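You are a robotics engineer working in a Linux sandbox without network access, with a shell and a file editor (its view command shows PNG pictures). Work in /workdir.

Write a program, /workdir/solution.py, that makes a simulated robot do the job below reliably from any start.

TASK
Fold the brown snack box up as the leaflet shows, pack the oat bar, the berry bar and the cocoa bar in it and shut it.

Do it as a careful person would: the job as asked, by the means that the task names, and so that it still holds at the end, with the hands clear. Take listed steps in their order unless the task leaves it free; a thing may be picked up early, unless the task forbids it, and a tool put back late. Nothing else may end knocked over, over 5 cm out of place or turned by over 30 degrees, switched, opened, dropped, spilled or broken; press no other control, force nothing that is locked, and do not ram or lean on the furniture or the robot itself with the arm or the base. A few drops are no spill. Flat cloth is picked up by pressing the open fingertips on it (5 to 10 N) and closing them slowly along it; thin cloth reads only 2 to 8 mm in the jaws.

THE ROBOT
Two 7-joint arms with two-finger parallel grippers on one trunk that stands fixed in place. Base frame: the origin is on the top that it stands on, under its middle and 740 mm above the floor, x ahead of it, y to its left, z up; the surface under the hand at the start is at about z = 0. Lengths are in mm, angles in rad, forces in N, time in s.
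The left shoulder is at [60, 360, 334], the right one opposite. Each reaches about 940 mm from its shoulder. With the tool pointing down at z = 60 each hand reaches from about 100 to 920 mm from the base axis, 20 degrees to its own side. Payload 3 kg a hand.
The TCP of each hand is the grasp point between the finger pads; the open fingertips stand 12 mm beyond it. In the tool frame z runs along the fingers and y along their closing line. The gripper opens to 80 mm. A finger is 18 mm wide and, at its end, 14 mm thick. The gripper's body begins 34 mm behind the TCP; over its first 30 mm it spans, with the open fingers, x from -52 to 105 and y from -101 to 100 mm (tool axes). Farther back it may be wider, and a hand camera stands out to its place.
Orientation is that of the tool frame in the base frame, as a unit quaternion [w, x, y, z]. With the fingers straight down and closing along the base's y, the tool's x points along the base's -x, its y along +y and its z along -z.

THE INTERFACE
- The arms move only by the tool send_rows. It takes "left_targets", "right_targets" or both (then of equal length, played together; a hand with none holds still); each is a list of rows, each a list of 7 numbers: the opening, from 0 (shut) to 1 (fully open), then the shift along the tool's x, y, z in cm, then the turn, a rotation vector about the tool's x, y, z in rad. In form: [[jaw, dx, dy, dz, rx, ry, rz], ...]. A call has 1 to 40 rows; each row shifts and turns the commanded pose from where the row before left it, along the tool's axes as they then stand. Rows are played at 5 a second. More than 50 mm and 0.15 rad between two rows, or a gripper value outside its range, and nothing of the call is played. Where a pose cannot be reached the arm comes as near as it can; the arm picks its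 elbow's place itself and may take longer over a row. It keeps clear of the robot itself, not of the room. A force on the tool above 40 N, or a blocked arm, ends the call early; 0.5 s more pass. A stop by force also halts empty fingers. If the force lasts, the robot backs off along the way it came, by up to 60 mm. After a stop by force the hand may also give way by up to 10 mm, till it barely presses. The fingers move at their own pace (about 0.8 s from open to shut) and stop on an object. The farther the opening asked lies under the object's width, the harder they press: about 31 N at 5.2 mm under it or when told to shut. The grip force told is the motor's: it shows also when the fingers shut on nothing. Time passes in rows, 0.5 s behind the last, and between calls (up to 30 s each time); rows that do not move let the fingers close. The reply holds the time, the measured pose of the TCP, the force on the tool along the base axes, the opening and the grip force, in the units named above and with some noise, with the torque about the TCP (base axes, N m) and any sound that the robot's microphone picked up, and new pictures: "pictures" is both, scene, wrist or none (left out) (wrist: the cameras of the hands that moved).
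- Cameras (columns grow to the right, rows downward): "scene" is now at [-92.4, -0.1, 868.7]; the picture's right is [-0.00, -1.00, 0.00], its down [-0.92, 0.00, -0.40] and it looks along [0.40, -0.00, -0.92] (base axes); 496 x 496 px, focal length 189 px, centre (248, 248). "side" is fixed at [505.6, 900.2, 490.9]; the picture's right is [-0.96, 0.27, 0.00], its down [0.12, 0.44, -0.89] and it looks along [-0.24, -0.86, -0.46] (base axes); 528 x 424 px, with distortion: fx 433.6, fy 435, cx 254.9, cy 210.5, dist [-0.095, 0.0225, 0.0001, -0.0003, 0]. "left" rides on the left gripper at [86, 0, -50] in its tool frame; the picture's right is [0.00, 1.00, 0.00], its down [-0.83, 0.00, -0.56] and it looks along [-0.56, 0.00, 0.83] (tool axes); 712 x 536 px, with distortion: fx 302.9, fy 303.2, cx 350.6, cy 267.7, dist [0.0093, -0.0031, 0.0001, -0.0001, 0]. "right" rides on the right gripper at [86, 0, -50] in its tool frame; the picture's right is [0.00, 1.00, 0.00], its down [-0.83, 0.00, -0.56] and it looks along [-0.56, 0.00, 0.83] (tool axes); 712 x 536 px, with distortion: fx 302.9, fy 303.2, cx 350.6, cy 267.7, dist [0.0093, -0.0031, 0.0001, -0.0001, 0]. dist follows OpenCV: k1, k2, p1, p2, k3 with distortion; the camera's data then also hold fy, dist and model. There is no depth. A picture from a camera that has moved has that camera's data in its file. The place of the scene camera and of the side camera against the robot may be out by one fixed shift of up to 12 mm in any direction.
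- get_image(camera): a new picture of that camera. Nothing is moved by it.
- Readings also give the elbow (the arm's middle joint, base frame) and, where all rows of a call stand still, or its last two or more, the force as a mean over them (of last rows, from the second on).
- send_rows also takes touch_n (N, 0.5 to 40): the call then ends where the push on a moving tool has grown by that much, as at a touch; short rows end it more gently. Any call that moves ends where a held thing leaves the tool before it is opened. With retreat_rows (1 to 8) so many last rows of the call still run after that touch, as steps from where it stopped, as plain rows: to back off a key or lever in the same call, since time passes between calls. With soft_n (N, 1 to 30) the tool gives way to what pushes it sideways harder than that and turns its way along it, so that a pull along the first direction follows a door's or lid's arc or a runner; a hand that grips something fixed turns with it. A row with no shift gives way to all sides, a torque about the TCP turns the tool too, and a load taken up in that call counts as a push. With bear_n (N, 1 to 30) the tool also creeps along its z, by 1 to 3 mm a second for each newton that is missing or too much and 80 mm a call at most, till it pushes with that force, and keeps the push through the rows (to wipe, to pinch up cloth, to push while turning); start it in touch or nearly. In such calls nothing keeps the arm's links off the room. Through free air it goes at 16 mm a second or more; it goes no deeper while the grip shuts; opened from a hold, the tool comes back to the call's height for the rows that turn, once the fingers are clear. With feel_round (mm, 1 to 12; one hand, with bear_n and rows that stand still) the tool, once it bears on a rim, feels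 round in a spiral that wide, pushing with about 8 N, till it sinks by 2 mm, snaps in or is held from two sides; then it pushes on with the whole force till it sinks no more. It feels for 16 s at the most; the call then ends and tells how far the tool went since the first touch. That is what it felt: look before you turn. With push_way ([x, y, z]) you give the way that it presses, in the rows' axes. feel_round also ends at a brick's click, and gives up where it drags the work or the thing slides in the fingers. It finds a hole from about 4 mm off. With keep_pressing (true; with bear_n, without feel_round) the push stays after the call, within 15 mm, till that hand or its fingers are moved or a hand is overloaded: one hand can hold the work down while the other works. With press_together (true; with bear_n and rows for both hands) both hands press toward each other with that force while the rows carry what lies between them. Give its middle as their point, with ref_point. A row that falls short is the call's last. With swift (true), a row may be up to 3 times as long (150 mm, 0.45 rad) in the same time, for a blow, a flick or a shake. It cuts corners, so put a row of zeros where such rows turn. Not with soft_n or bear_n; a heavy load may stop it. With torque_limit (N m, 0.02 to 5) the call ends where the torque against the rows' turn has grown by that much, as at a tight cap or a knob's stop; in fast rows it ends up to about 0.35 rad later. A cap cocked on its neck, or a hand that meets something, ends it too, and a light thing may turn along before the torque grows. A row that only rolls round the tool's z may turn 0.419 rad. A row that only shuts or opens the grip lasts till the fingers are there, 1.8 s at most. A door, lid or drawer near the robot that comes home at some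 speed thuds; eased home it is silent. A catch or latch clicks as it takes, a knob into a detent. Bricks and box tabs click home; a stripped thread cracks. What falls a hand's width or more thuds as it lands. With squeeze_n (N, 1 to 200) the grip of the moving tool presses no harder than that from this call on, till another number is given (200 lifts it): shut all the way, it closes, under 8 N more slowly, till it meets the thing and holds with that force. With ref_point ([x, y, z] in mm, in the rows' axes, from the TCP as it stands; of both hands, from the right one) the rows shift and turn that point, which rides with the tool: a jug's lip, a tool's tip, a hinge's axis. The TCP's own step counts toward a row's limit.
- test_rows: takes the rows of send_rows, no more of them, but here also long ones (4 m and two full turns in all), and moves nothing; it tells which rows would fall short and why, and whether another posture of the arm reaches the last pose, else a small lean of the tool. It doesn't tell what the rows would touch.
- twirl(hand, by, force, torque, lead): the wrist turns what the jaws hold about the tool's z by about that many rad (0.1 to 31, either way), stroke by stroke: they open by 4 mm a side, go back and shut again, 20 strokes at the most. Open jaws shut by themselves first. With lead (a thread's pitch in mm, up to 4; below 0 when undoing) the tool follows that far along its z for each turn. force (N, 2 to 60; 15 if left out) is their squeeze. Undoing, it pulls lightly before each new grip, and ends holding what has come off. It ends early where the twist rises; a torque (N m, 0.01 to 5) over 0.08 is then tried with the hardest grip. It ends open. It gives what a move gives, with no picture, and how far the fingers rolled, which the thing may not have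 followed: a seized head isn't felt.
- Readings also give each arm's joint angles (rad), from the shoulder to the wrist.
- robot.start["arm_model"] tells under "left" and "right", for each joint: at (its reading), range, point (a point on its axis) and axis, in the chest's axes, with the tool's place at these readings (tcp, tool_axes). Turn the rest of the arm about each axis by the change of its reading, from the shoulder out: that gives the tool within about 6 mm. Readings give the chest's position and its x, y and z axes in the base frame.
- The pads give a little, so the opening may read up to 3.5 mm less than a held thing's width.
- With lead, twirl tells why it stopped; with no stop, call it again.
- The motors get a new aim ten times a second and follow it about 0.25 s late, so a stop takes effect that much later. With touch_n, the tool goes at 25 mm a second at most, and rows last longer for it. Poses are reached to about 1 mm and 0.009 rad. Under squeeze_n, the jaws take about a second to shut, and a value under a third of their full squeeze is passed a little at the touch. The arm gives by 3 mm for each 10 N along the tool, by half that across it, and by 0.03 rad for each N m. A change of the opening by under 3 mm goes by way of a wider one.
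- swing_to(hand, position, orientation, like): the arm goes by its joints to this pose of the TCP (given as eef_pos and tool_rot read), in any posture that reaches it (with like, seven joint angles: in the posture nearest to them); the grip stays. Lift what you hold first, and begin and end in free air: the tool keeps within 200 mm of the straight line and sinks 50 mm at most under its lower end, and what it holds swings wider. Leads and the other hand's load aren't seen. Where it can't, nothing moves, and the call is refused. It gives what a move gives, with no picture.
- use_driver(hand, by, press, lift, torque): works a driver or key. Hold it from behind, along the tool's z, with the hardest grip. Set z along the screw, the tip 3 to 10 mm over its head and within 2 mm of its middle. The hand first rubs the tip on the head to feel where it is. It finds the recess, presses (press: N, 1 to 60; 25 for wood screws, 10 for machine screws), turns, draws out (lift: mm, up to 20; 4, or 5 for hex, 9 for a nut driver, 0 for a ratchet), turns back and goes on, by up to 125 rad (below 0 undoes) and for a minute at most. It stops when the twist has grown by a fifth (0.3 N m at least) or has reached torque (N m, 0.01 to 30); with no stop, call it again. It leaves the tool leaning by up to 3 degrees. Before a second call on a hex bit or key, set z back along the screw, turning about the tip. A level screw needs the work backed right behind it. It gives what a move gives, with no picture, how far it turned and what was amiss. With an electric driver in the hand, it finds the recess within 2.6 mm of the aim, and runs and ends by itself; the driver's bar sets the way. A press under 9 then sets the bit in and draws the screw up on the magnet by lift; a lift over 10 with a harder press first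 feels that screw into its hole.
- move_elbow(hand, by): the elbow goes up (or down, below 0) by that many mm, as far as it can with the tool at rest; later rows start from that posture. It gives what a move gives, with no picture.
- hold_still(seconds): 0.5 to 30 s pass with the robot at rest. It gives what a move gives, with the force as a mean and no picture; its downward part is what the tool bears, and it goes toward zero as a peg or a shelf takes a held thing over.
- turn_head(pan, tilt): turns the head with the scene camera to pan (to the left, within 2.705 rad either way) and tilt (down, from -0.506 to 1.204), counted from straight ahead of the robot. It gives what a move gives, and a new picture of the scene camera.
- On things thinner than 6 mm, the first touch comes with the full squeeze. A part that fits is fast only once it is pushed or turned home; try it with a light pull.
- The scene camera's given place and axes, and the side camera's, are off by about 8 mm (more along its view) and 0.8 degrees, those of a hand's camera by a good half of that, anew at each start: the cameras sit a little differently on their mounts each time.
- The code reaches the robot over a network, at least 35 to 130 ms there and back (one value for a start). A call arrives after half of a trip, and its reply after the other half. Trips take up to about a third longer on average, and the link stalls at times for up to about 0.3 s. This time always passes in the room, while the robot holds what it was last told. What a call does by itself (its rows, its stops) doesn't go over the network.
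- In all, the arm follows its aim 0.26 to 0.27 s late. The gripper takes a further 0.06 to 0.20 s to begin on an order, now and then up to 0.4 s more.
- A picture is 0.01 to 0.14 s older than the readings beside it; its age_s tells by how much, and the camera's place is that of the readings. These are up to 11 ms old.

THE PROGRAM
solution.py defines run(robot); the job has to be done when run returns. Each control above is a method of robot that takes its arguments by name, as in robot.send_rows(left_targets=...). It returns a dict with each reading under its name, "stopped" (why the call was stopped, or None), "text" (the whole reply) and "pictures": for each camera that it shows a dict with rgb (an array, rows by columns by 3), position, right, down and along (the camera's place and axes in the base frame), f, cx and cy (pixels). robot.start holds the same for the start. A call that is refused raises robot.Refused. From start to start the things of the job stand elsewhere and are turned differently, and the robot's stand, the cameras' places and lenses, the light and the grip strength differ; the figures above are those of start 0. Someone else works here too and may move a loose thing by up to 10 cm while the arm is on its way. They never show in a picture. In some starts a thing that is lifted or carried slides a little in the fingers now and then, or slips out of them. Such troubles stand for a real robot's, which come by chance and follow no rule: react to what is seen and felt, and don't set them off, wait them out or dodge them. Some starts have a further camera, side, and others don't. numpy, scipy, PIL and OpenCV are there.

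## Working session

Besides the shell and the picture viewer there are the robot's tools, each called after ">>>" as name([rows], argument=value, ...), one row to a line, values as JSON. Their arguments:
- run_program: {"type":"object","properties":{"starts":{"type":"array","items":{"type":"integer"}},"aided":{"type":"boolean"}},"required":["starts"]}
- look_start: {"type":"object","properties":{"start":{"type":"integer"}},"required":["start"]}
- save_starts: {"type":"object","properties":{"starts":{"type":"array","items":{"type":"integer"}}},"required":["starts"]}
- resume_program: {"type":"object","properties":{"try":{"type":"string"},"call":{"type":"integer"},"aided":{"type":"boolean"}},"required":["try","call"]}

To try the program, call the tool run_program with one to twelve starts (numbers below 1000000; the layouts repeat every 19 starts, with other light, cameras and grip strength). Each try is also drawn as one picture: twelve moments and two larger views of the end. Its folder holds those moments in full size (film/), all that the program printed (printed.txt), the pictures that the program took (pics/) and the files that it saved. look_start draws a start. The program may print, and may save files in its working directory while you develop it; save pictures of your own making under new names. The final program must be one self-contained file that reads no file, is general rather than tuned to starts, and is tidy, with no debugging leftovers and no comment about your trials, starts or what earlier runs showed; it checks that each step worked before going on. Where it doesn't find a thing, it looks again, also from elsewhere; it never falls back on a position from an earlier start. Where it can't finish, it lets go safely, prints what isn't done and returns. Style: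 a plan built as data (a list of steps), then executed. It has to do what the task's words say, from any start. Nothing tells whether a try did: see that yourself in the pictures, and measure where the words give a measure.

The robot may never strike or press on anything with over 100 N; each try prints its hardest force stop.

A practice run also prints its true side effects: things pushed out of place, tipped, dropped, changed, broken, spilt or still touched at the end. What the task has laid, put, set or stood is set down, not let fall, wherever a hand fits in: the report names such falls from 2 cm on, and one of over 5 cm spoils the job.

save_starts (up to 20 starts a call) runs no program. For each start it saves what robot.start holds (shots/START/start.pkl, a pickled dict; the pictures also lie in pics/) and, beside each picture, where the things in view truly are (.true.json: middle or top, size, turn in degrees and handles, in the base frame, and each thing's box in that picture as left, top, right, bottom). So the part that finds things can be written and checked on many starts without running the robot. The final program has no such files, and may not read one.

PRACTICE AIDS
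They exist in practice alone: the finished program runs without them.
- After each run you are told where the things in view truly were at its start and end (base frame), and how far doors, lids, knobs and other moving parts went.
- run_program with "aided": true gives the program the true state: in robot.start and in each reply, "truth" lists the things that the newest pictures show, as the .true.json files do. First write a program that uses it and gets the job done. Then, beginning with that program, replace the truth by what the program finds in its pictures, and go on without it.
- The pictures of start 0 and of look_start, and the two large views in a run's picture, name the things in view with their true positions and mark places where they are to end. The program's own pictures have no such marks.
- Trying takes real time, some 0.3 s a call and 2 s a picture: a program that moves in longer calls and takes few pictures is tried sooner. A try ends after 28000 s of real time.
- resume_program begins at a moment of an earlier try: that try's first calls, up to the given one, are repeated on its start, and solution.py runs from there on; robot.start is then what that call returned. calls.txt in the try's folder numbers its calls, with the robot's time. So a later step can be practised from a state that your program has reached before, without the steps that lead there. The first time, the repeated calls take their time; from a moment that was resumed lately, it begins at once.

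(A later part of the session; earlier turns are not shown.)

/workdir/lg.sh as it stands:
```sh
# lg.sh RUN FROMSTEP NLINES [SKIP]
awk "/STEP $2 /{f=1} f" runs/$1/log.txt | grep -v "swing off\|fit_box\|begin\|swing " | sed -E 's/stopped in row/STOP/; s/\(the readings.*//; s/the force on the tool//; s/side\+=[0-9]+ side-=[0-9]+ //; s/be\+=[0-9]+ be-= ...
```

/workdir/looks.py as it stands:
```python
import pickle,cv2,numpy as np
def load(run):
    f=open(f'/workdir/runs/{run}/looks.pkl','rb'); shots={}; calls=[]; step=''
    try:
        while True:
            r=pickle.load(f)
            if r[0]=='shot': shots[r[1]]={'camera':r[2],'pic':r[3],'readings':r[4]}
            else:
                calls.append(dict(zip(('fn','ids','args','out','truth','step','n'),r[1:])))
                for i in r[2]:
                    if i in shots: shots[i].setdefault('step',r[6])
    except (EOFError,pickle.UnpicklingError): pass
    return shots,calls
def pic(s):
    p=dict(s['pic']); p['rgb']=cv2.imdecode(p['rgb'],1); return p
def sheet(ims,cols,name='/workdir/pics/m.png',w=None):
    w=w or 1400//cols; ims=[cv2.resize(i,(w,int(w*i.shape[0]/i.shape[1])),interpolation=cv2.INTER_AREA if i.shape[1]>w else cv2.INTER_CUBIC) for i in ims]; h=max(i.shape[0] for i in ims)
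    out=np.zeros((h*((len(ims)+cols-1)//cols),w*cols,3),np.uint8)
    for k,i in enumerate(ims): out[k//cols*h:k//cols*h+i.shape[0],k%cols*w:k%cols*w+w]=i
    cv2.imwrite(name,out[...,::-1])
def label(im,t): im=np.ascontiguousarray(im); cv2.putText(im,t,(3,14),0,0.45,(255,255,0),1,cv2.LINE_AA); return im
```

View /workdir/start0/pics/000_scene.png

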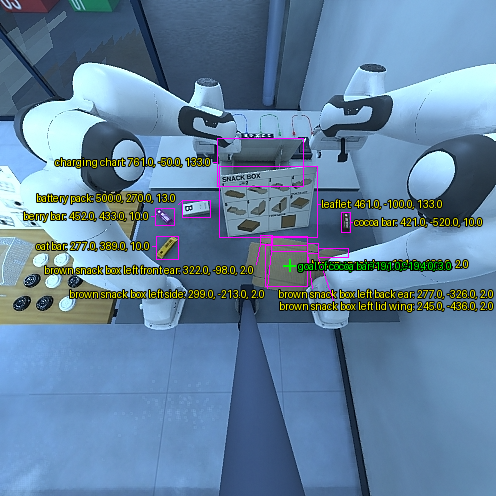

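```bash
cd /workdir && cat > mv.py <<'E'
import sys
from looks import *
for run in sys.argv[1:]:
    shots,calls=load(run); last={}
    print('==',run,len(shots))
    for i,s in shots.items():
        for t in s['readings'].get('truth') or []:
            n=t['name']
            if n in('battery pack','leaflet','charging chart') and not(n=='battery pack' and t['centre'][0]>620):
                c=np.r_[t['centre'][:2],t['yaw']]
                if n not in last or np.abs(c-last[n][0]).max()>3: print(i,s.get('step'),round(s['readings']['clock']),n,c.round(), 'prev seen',last.get(n,(0,0))[1]); 
                last[n]=(c,i) if n not in last or np.abs(c-last[n][0]).max()>3 else (last[n][0],i)
E
python3 mv.py 100_start25 100_start24 100_start38 100_start26
```

```text
== 100_start25 280
1 0 find_things 7 leaflet [ 388. -236.  -83.] prev seen 0
4 1 set_leaflet_aside 11 charging chart [ 711. -200.   90.] prev seen 0
6 1 set_leaflet_aside 27 leaflet [ 515. -237.  -90.] prev seen 5
17 3 clear_bar oat 65 battery pack [ 450.  120. -168.] prev seen 0
98 16 fold_on_lid wing+ 749 battery pack [ 405.   95. -146.] prev seen 97
111 17 fold_on_lid wing- 851 battery pack [ 457.  120. -155.] prev seen 110
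118 18 pack oat 941 battery pack [ 512.   27. -107.] prev seen 117
127 19 pack berry 976 charging chart [ 730. -198.   90.] prev seen 5
== 100_start24 170
1 0 find_things 7 leaflet [ 484. -136.  -88.] prev seen 0
4 1 set_leaflet_aside 11 charging chart [ 761. -150.   90.] prev seen 0
4 1 set_leaflet_aside 11 battery pack [ 500.  170. -168.] prev seen 0
6 1 set_leaflet_aside 24 leaflet [ 514. -136.  -90.] prev seen 5
126 19 pack berry 1056 leaflet [498.  28. -93.] prev seen 125
160 23 put_leaflet_back 1172 battery pack [507. 312. 177.] prev seen 120
168 23 put_leaflet_back 1207 leaflet [ 483. -136.  -88.] prev seen 167
== 100_start38 172
1 0 find_things 7 leaflet [ 461. -100.  -82.] prev seen 0
4 1 set_leaflet_aside 12 charging chart [761. -50.  90.] prev seen 0
6 1 set_leaflet_aside 26 leaflet [ 512. -102.  -90.] prev seen 5
17 3 clear_bar oat 59 battery pack [ 500.  270. -168.] prev seen 0
46 10 fold_ear back ear+ 379 leaflet [ 518. -101.  -91.] prev seen 45
114 19 pack berry 980 leaflet [ 515. -180.  -85.] prev seen 109
== 100_start26 180
1 0 find_things 7 leaflet [ 405. -145.  -94.] prev seen 0
4 1 set_leaflet_aside 11 charging chart [ 761. -150.   90.] prev seen 0
4 1 set_leaflet_aside 11 battery pack [ 500.  170. -168.] prev seen 0
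6 1 set_leaflet_aside 27 leaflet [ 514. -144.  -90.] prev seen 5
147 21 shut 1134 leaflet [ 519. -145.  -91.] prev seen 126
```

```bash
cd /workdir && sh lg.sh 100_start38 21 60
```

```text
 608 1043.1 == STEP 21 shut real 917 cpu 96
 611 1049.5 l [-34.1 495. 379.8] F [-1.1 0.2 0.5] w 0.1
 615 1054.5 l [ 19.3 107.3 44. ] F [0.4 0.6 0.6] w 0.1
 616 1054.5 (313.7,34.9,-0.1) fe+=90 fe-=90 front=89 top=87 inner=92 back=28 lid=-2 flap=58 wing+=95 wing-=91
 617 1055.6 r [ -0.7 -354.5 59.6] F [-0.2 -1.1 0. ] w 79.6
 618 1055.6 (313.7,34.9,-0.1) fe+=90 fe-=90 front=89 top=87 inner=92 back=28 lid=-2 flap=58 wing+=95 wing-=91
 619 1064.0 r [ 3.9 -84.6 73.6] F [-1.4 -0.9 2.3] w 79.7
 620 1064.0 (314.0,35.0,0.0) fe+=90 fe-=90 front=89 top=87 inner=92 back=90 lid=46 flap=58 wing+=95 wing-=91
 621 1065.7 l [ 18.9 150.5 136.5] F [0.9 0.3 0.5] w 0.1
 622 1065.7 (314.2,35.0,0.0) fe+=90 fe-=90 front=89 top=87 inner=92 back=90 lid=46 flap=58 wing+=95 wing-=91
 623 1067.4 r [ 1.6 -70. 65.7] F [-0.8 -1.1 0. ] w 79.6
 624 1067.4 (312.4,41.8,0.2) fe+=90 fe-=90 front=89 top=87 inner=92 back=90 lid=60 flap=58 wing+=95 wing-=91
 627 1068.8 l [ 21.7 97.8 138.3] F [-0.4 -0.1 0.4] w 0.1
 628 1068.8 (312.0,42.0,0.0) fe+=90 fe-=90 front=89 top=87 inner=92 back=90 lid=60 flap=58 wing+=95 wing-=91
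 629 1071.1 l [ 20.4 82.5 119.2] F [-0.7 2.6 0.5] w 0.1
 630 1071.1 (313.0,41.0,0.0) fe+=90 fe-=90 front=89 top=87 inner=92 back=89 lid=62 flap=94 wing+=95 wing-=91
 631 1074.2 l [19. 90. 63.6] F [ 0.7 0.4 -0.2] w 0.1
 632 1074.2 (312.0,38.0,0.0) fe+=90 fe-=90 front=89 top=87 inner=92 back=86 lid=68 flap=69 wing+=94 wing-=91
 633 1076.2 r [ 4.3 -71.9 65.9] F [-0.2 0. 0.9] w 79.7 STOP 6 (right hand): passed its limit at 46 N 
 633 1076.2 !! TROUBLE the right hand was stopped: STOP 6 (right hand): passed its limit at 46 N 
 634 1077.0 l [20.1 95.8 83. ] F [ 1.5 1. -0.9] w 0.1
 635 1077.0 (313.0,39.0,0.0) fe+=90 fe-=90 front=89 top=87 inner=92 back=90 lid=64 flap=50 wing+=94 wing-=91
 636 1077.9 r [ 4.4 -72.4 85.4] F [ 1.1 -0.1 0.2] w 79.8
 637 1077.9 (314.0,41.0,0.0) fe+=90 fe-=90 front=89 top=87 inner=92 back=84 lid=60 flap=53 wing+=94 wing-=91
 643 1088.8 l [-28.3 484.7 380.1] F [ 0.3 -0.5 0.3] w 40.1
 646 1093.6 l [-89.5 -0.8 35.8] F [-1.4 0. -0.6] w 40.1
 647 1093.6 (314.1,45.7,0.6) fe+=90 fe-=90 front=89 top=87 inner=92 back=49 lid=40 flap=53 wing+=94 wing-=91
 648 1094.9 l [-89.4 -0.7 36.1] F [1.3 0.9 0.7] w 2.6
 649 1095.7 l [-87.9 -12.2 36.2] F [-0.5 0.3 2.4] w 2.6
 650 1095.7 (312.8,34.0,0.6) fe+=90 fe-=90 front=89 top=87 inner=92 back=49 lid=40 flap=53 wing+=94 wing-=91
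 651 1097.1 l [-89.6 -0.3 35. ] F [ 0.5 -0.3 0.6] w 39.6
 652 1098.1 l [-89.2 -2.4 84. ] F [0.4 0. 0.5] w 39.6
 653 1098.1 (312.8,33.7,0.6) fe+=90 fe-=90 front=89 top=87 inner=92 back=49 lid=40 flap=53 wing+=94 wing-=91
 657 1105.5 l [-27.5 496.6 380.1] F [-0.3 1.3 -0.7] w 0.2
 661 1110.5 l [ 17.6 107.1 45.3] F [ 1.2 2.2 -0.5] w 0.2
 662 1110.5 (312.7,33.9,0.6) fe+=90 fe-=90 front=89 top=87 inner=92 back=49 lid=40 flap=53 wing+=94 wing-=91
 663 1111.7 r [ -0. -240.2 160.5] F [-0.4 -0.5 0.6] w 79.7
 664 1111.7 (312.7,33.9,0.6) fe+=90 fe-=90 front=89 top=87 inner=92 back=49 lid=40 flap=53 wing+=94 wing-=91
 665 1117.0 r [ 7.3 -90.6 103.2] F [ 0.8 -1.7 5.5] w 80.1 STOP 22 (right hand): passed its limit at 45 N 
 665 1117.0 !! TROUBLE the right hand was stopped: STOP 22 (right hand): passed its limit at 45 N 
 666 1117.8 l [ 18. 107.8 85. ] F [ 0.2 -0.1 0.5] w 0.2
 667 1117.8 (313.0,34.0,1.0) fe+=90 fe-=90 front=89 top=87 inner=92 back=68 lid=59 flap=53 wing+=94 wing-=90
 676 1132.2 l [ 19.7 107.3 46.2] F [-1.4 0.6 0.6] w 0.2
 677 1132.2 (313.0,33.9,0.7) fe+=90 fe-=90 front=89 top=87 inner=92 back=49 lid=40 flap=53 wing+=94 wing-=90
 678 1133.3 r [ 4.2 -238.9 163. ] F [ 0.7 0.8 -0.1] w 79.6
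 679 1133.3 (313.0,33.9,0.7) fe+=90 fe-=90 front=89 top=87 inner=92 back=49 lid=40 flap=53 wing+=94 wing-=90
 680 1138.4 r [ 2.1 -91.6 102.2] F [ 0.2 -0.3 -0.4] w 79.7 STOP 22 (right hand): passed its limit at 49 N 
 680 1138.4 !! TROUBLE the right hand was stopped: STOP 22 (right hand): passed its limit at 49 N 
 681 1139.2 l [ 20.7 108.2 86.4] F [ 0.1 -0.7 -0.2] w 0.2
 682 1139.2 (313.0,34.0,1.0) fe+=90 fe-=90 front=89 top=87 inner=92 back=68 lid=58 flap=53 wing+=94 wing-=90
 691 1153.5 l [ 18.3 107.2 45.7] F [0.5 0.5 0.1] w 0.2
 692 1153.5 (313.3,33.9,0.7) fe+=90 fe-=90 front=89 top=87 inner=92 back=49 lid=40 flap=53 wing+=94 wing-=90
 693 1154.6 r [ 5.1 -240.5 163.2] F [-0.7 0. -0.4] w 79.6
 694 1154.6 (313.3,33.9,0.7) fe+=90 fe-=90 front=89 top=87 inner=92 back=49 lid=40 flap=53 wing+=94 wing-=90
 695 1159.7 r [ 1.4 -91.1 102.6] F [ 1.1 -0.7 0.3] w 79.7 STOP 22 (right hand): passed its limit at 51 N 
 695 1159.7 !! TROUBLE the right hand was stopped: STOP 22 (right hand): passed its limit at 51 N 
 696 1160.5 l [ 16.5 109.3 83.2] F [ 0.7 -0. -1.1] w 0.2
 697 1160.5 (313.0,33.0,1.0) fe+=90 fe-=90 front=89 top=87 inner=92 back=68 lid=58 flap=53 wing+=94 wing-=90
 706 1174.7 l [ 19.3 107.3 48.1] F [-0.1 0.8 0.3] w 0.2
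 707 1174.7 (313.3,33.1,0.7) fe+=90 fe-=90 front=89 top=87 inner=92 back=49 lid=40 flap=54 wing+=94 wing-=90
```

```bash
cd /workdir && awk "/STEP 15 /{f=1} /STEP 18 /{f=0} f" runs/100_start25/log.txt | grep -v "swing off" | sed -E 's/stopped in row/STOP/; s/\(the readings.*//; s/the force on the tool//; s/side\+=[0-9]+ side-=[0-9]+ //; s/fe\+.*inner=[0-9]+//; s/ +/ /g; s/send_ //' | cut -c1-120 | grep -n "begin\|STEP\|fit_box\|TROUBLE\|STOP" | head -50; sh lg.sh 100_start22 21 40
```

```text
1: 387 675.4 == STEP 15 fold_on_lid flap real 608 cpu 78
2: 387 675.4 begin 24 l[89,0,90,1]
5: 390 679.5 fit_box [90] (290.6,22.4,-0.3) back=34 0.0s
11: 396 687.9 fit_box [91] (288.8,238.0,0.0) back=34 0.0s
12: 396 687.9 begin 51 l[-15,-180,90,0]
15: 399 693.1 fit_box [92] (288.7,237.9,0.1) back=34 0.0s
21: 404 700.0 begin 29 r[30,0]
24: 408 704.2 fit_box [93, 94] (289.0,238.1,0.0) floor=31 back=30 0.0s
40: 424 732.6 begin 113 l[0]
43: 428 737.4 fit_box [95, 96] (289.3,239.9,-0.1) back=31 flap=57 0.0s
44: 428 737.4 == STEP 16 fold_on_lid wing+ real 668 cpu 81
45: 428 737.4 begin 24 l[89,-50,90,1]
48: 431 741.9 fit_box [97] (289.2,239.7,0.1) back=31 flap=57 0.0s
54: 437 748.7 fit_box [98] (228.7,192.4,0.3) back=31 flap=57 0.0s
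55: 437 748.7 begin 35 l[-55,-225,0,-15] bo14
59: 441 755.6 fit_box [99] (228.6,192.4,0.3) back=31 flap=57 0.0s
65: 446 762.7 begin 27 r[-270,1]
67: 449 765.4 fit_box [100, 101] (229.0,192.1,0.0) floor=31 back=30 flap=57 0.0s
88: 470 811.5 begin 98 l[0]
91: 474 816.0 fit_box [102, 103] (227.7,191.9,0.1) back=29 lid=-2 flap=57 wing+=94 0.0s
92: 474 816.0 == STEP 17 fold_on_lid wing- real 737 cpu 85
93: 474 816.0 begin 24 l[89,-50,90,1]
96: 477 820.3 fit_box [104] (227.9,192.0,0.0) back=29 lid=-2 flap=57 wing+=94 0.0s
97: 478 821.7 l [ 90.3 -48.7 38.4] F [0.2 0.2 1.1] w 39.8 STOP 2 (left hand): passed its limit at 40 N 
98: 478 821.7 !! TROUBLE the left hand was stopped: STOP 2 (left hand): passed its limit at 40 N 
100: 479 822.7 begin 70 l[0]
104: 484 827.6 fit_box [105, 106] (227.7,191.9,0.1) back=29 lid=-2 flap=57 wing+=94 0.0s
105: 484 827.6 begin 24 l[89,-50,90,1]
108: 487 832.1 fit_box [107] (227.9,192.0,0.0) back=29 lid=-2 flap=57 wing+=94 0.0s
110: 489 834.2 l [ 89.3 -49.4 37.9] F [ 0. -0.6 1.2] w 30.8 STOP 1 (left hand): passed its limit at 40 N 
111: 489 834.2 !! TROUBLE the left hand was stopped: STOP 1 (left hand): passed its limit at 40 N 
114: 491 836.0 begin 70 l[0]
117: 495 839.7 fit_box [108, 109] (230.4,192.4,0.4) back=29 lid=-2 flap=57 wing+=94 0.0s
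118: 495 839.7 begin 25 l[89,-50,90,1]
121: 498 844.3 fit_box [110] (230.4,192.4,0.3) back=29 lid=-2 flap=57 wing+=94 0.0s
127: 504 851.4 fit_box [111] (302.4,229.6,0.3) back=30 lid=-2 flap=57 wing+=94 0.0s
128: 504 851.4 begin 20 l[30,-245,180,-30] bo7 ea20
131: 507 856.8 fit_box [112] (302.5,229.9,0.1) back=30 lid=-2 flap=57 wing+=94 0.0s
137: 512 863.9 begin 30 r[210,1]
140: 516 873.1 fit_box [113, 114] (302.0,228.5,0.0) floor=29 back=29 flap=57 wing+=94 0.0s
160: 535 925.1 begin 92 l[0]
162: 538 927.0 fit_box [115, 116] (305.7,229.9,0.1) back=30 lid=-2 flap=57 wing+=94 wing-=90 0.0s
 643 1073.4 == STEP 21 shut real 950 cpu 96
 646 1079.7 l [-30.9 491.7 380.2] F [-0.5 0.3 0.2] w 0.2
 650 1084.5 l [ 19.6 109. 45.3] F [-0.4 0.1 0.5] w 0.2
 651 1084.5 (310.7,38.1,-0.1) fe+=90 fe-=90 front=89 top=88 inner=92 back=29 lid=-2 flap=59 wing+=95 wing-=92
 652 1085.6 r [ 0.9 -355.8 61.4] F [0.1 0. 0.2] w 79.9
 653 1085.6 (310.7,38.1,-0.1) fe+=90 fe-=90 front=89 top=88 inner=92 back=29 lid=-2 flap=59 wing+=95 wing-=92
 654 1093.9 r [ 1.6 -82.9 74.5] F [-0.6 -0.2 1.7] w 80.0
 655 1093.9 (311.0,39.0,0.0) fe+=90 fe-=90 front=89 top=88 inner=92 back=90 lid=46 flap=59 wing+=95 wing-=92
 656 1095.6 l [ 19.1 151.5 133.7] F [-0.4 -0.8 -1.4] w 0.2
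 657 1095.6 (310.9,38.7,0.1) fe+=90 fe-=90 front=89 top=88 inner=92 back=90 lid=47 flap=59 wing+=95 wing-=92
 658 1096.9 r [ 2.6 -69.3 63.5] F [-0.6 -0.2 1. ] w 80.0
 659 1096.9 (311.4,43.4,0.3) fe+=90 fe-=90 front=89 top=88 inner=92 back=90 lid=63 flap=59 wing+=95 wing-=92
 662 1098.1 l [ 19.7 99.4 131.3] F [-0.2 0.2 0.2] w 0.2
 663 1098.1 (311.0,43.0,0.0) fe+=90 fe-=90 front=89 top=88 inner=92 back=90 lid=63 flap=59 wing+=95 wing-=92
 664 1100.4 l [ 20.8 82.6 112. ] F [0.6 3.2 0.7] w 0.2
 665 1100.4 (311.0,43.0,0.0) fe+=90 fe-=90 front=89 top=88 inner=92 back=88 lid=66 flap=98 wing+=95 wing-=92
 666 1103.5 l [21.6 90.8 64.7] F [-0.4 1.3 1.2] w 0.2
 667 1103.5 (312.0,40.0,0.0) fe+=90 fe-=90 front=89 top=88 inner=92 back=86 lid=83 flap=91 wing+=94 wing-=92
 668 1105.2 r [ 3.1 -65.8 54.6] F [ 0.8 -4.9 2.7] w 80.0
 669 1105.2 (312.0,44.0,0.0) fe+=90 fe-=90 front=89 top=88 inner=92 back=86 lid=83 flap=101 wing+=94 wing-=92
 670 1106.5 l [ 20.3 104.9 70.7] F [ 0.6 -0.6 -0.3] w 0.2
 671 1106.5 (311.0,46.0,0.0) fe+=90 fe-=90 front=89 top=88 inner=92 back=86 lid=83 flap=91 wing+=94 wing-=92
 672 1108.1 r [ 2.6 -63. 41.9] F [0.9 0.3 1. ] w 79.8
 673 1108.1 (311.0,46.0,0.0) fe+=90 fe-=90 front=89 top=88 inner=92 back=87 lid=93 flap=87 wing+=94 wing-=92
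 674 1109.3 l [ 20.9 106.5 119.6] F [ 0.2 -0.6 1. ] w 0.2
 675 1109.3 (311.0,46.0,0.0) fe+=90 fe-=90 front=89 top=88 inner=92 back=87 lid=93 flap=87 wing+=94 wing-=91
 677 1113.1 r [ 3.7 -93.1 151.3] F [ 0.2 -0. -0.1] w 79.7
 678 1113.1 (311.0,46.0,0.0) fe+=90 fe-=90 front=89 top=88 inner=92 back=87 lid=93 flap=87 wing+=94 wing-=91
 682 1118.4 == STEP 22 make_way_for_leaflet real 1003 cpu 98
 684 1122.8 l [-28.2 483.9 380.2] F [ 0.8 0.2 -0.1] w 80.1
 688 1130.7 l [102.2 0.2 49.9] F [ 0.6 -0.3 -0.3] w 80.1 touch_n=5
 689 1133.1 l [37. -0.1 53.3] F [ 1.9 -0. 1.2] w 80.1
 690 1133.9 l [42.4 -0.4 51.4] F [-0.3 -0.1 -0.5] w 80.1
 691 1134.9 l [ 43.1 -0. 120.1] F [ 0.3 -1.2 -0.2] w 80.1
 694 1137.2 == STEP 23 put_leaflet_back real 1018 cpu 99
 695 1138.7 l [ 56.8 -1. 249.5] F [ 0.2 0.2 -0.7] w 55.9
 699 1143.2 find_leaflet [161, 162] (array([517., -60.]), -1.0) 0.0s
 700 1146.8 l [ 302.8 -107.1 248.8] F [ 0.1 -0.2 -0.1] w 55.9 touch_n=4
 701 1148.0 l [ 302.8 -106.8 248.3] F [ 0.2 0.9 -0.5] w 2.9
 702 1150.2 l [ 260.5 -112.4 249.2] F [ 0. 0.4 -1.3] w 2.9
```

```bash
cd /workdir && awk "/STEP 22 /{f=1} f" runs/100_start25/log.txt | cut -c1-220 | head -32; grep -n -A12 "STEP 1 " runs/100_start25/log.txt | cut -c1-200; ls runs/100_start25 runs/100_start25/film
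```

```text
 655 1085.5 == STEP 22 make_way_for_leaflet real 976 cpu 111
 655 1085.5    begin 51 l[0] ea18
 656 1088.5      swing r [  12.6 -416.7  370. ] F [-0.4  0.4 -1.4] w 79.8
 657 1090.1      send_ l [-36.7 491.6 379.8] F [-0.3 -0.1 -0.3] w 79.9
 658 1093.7      swing l [101.6  -0.4 111.4] F [-0.5 -0.2 -0.5] w 79.9
 659 1093.7    fit_box [153]  (316.9,38.3,-0.1) side+=90 side-=89 fe+=90 fe-=90 be+=89 be-=89 front=89 top=86 inner=93 back=87 lid=92 flap=88 wing+=94 wing-=90 0.0s
 660 1096.8      send_ l [101.4  -0.2  49.9] F [0.8 0.2 0. ] w 79.9 touch_n=5
 661 1101.4      send_ l [-55.8  -0.   52.7] F [-0.2 -0.2  0.1] w 79.9
 662 1102.2      send_ l [-49.8   0.7  52.6] F [ 0.5 -0.3  0.2] w 79.9
 663 1103.2      send_ l [-49.4   0.9 120.1] F [-0.3 -0.6  0.2] w 79.9
 663 1103.2    begin 83 l[0]
 664 1105.5      swing l [ 57.8   0.2 249.8] F [-0.4  0.4  0.1] w 79.9
 666 1105.5    fit_box [154, 155]  (164.8,38.2,0.0) side+=90 side-=89 fe+=90 fe-=90 be+=89 be-=89 front=89 top=86 inner=93 back=87 lid=92 flap=88 wing+=94 wing-=90 0.0s
 666 1105.5 == STEP 23 put_leaflet_back real 990 cpu 111
 666 1105.5    begin 141 r[-1] ah1 ea2
 667 1107.0      send_ r [ 164.8 -416.5  369.9] F [ 0.2 -0.1  0. ] w 55.4
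 668 1109.9      swing r [ 423.6 -275.2  310. ] F [0.1 0.5 0.4] w 55.4
 670 1109.9    find_leaflet [156, 157]  (array([ 515., -237.]), 0.0) 0.0s
 671 1112.5      send_ r [ 406.2 -273.4  277.3] F [-0.1 -0.5 -0.1] w 55.4 touch_n=4
 672 1113.9      send_ r [ 439.1 -273.3  337.4] F [-1.1  0.1 -0.5] w 55.4
 673 1117.4      swing l [115.  491.8 380.2] F [0.7 0.3 0.3] w 79.9
 674 1120.3      swing r [ 165.1 -416.5  370.6] F [-0.4 -0.2 -0.9] w 55.4
 677 1120.3    find_leaflet [158, 159, 160]  (array([ 515., -237.]), 0.0) 0.0s
 677 1120.3    begin 141 r[-1] ah1 ea2
 678 1123.6      swing r [ 423.9 -275.1  310.1] F [ 0.7  0.5 -0.3] w 55.4
 680 1123.6    find_leaflet [161, 162]  (array([ 515., -237.]), 0.0) 0.0s
 681 1126.4      send_ r [ 405.7 -275.7  276.6] F [-1.   0.4  0.2] w 55.4 touch_n=4
 682 1127.8      send_ r [ 439.7 -276.1  336.9] F [ 0.8  0.3 -0.7] w 55.4
 683 1130.8      swing r [ 164.3 -416.4  370.5] F [0.3 0.7 0.3] w 55.4
 686 1130.8    find_leaflet [163, 164, 165]  (array([ 515., -237.]), 0.0) 0.0s
 686 1130.8    begin 141 r[-1] ah1 ea2
 687 1134.2      swing r [ 423.9 -274.9  309.8] F [-0.1  0.  -0.1] w 55.4
10:   7    7.2 == STEP 1 set_leaflet_aside real 7 cpu 1
11-   7    7.2    begin 141 r[-1] ah4 ea2
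12-   8    8.7      send_ r [ 196.9 -191.8  369.8] F [-0.1 -0.2 -0.3] w 55.8
13-   9   11.3      swing r [338.  -50.2 309.7] F [ 0.3 -0.   0. ] w 55.8
14-  11   11.3    find_leaflet [4, 5]  (array([ 388., -236.]), 7.0) 0.0s
15-  12   15.0      send_ r [306.2 -52.3 248.8] F [ 0.   0.3 -0.2] w 55.8 touch_n=4
16-  13   16.6      send_ r [306.1 -52.4 248.9] F [-0.  -0.4  0.2] w 2.9
17-  14   20.8      send_ r [430.  -67.7 251.1] F [-0.3  0.2  3.5] w 2.9
18-  15   22.2      send_ r [429.2 -68.1 248.3] F [-0.9 -0.2 -0.2] w 56.0
19-  16   23.6      send_ r [462.5 -70.8 309.8] F [1.3 0.2 0. ] w 56.0
20-  17   24.4      send_ r [461.3 -71.9 340. ] F [ 0.  -0.8 -0.4] w 56.0
21-  18   27.2      swing r [ 195.9 -192.2  369.3] F [ 0.1 -0.1 -0.2] w 56.0
22-  21   27.2    find_leaflet [6, 7, 8]  (array([ 515., -237.]), 0.0) 0.0s
runs/100_start25:
calls.txt
film
film.png
log.txt
looks.pkl
pics
printed.txt
solution.py
state0.pkl
state1.pkl
state10.pkl
state11.pkl
state12.pkl
state13.pkl
state14.pkl
state15.pkl
state16.pkl
state17.pkl
state18.pkl
state19.pkl
state2.pkl
state20.pkl
state21.pkl
state22.pkl
state23.pkl
state3.pkl
state4.pkl
state5.pkl
state6.pkl
state7.pkl
state8.pkl
state9.pkl

runs/100_start25/film:
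00_0s.png
01_404s.png
02_777s.png
03_1134s.png
04_1199s.png
05_1241s.png
06_1264s.png
07_1296s.png
08_1329s.png
09_1358s.png
10_1369s.png
11_1380s.png
```

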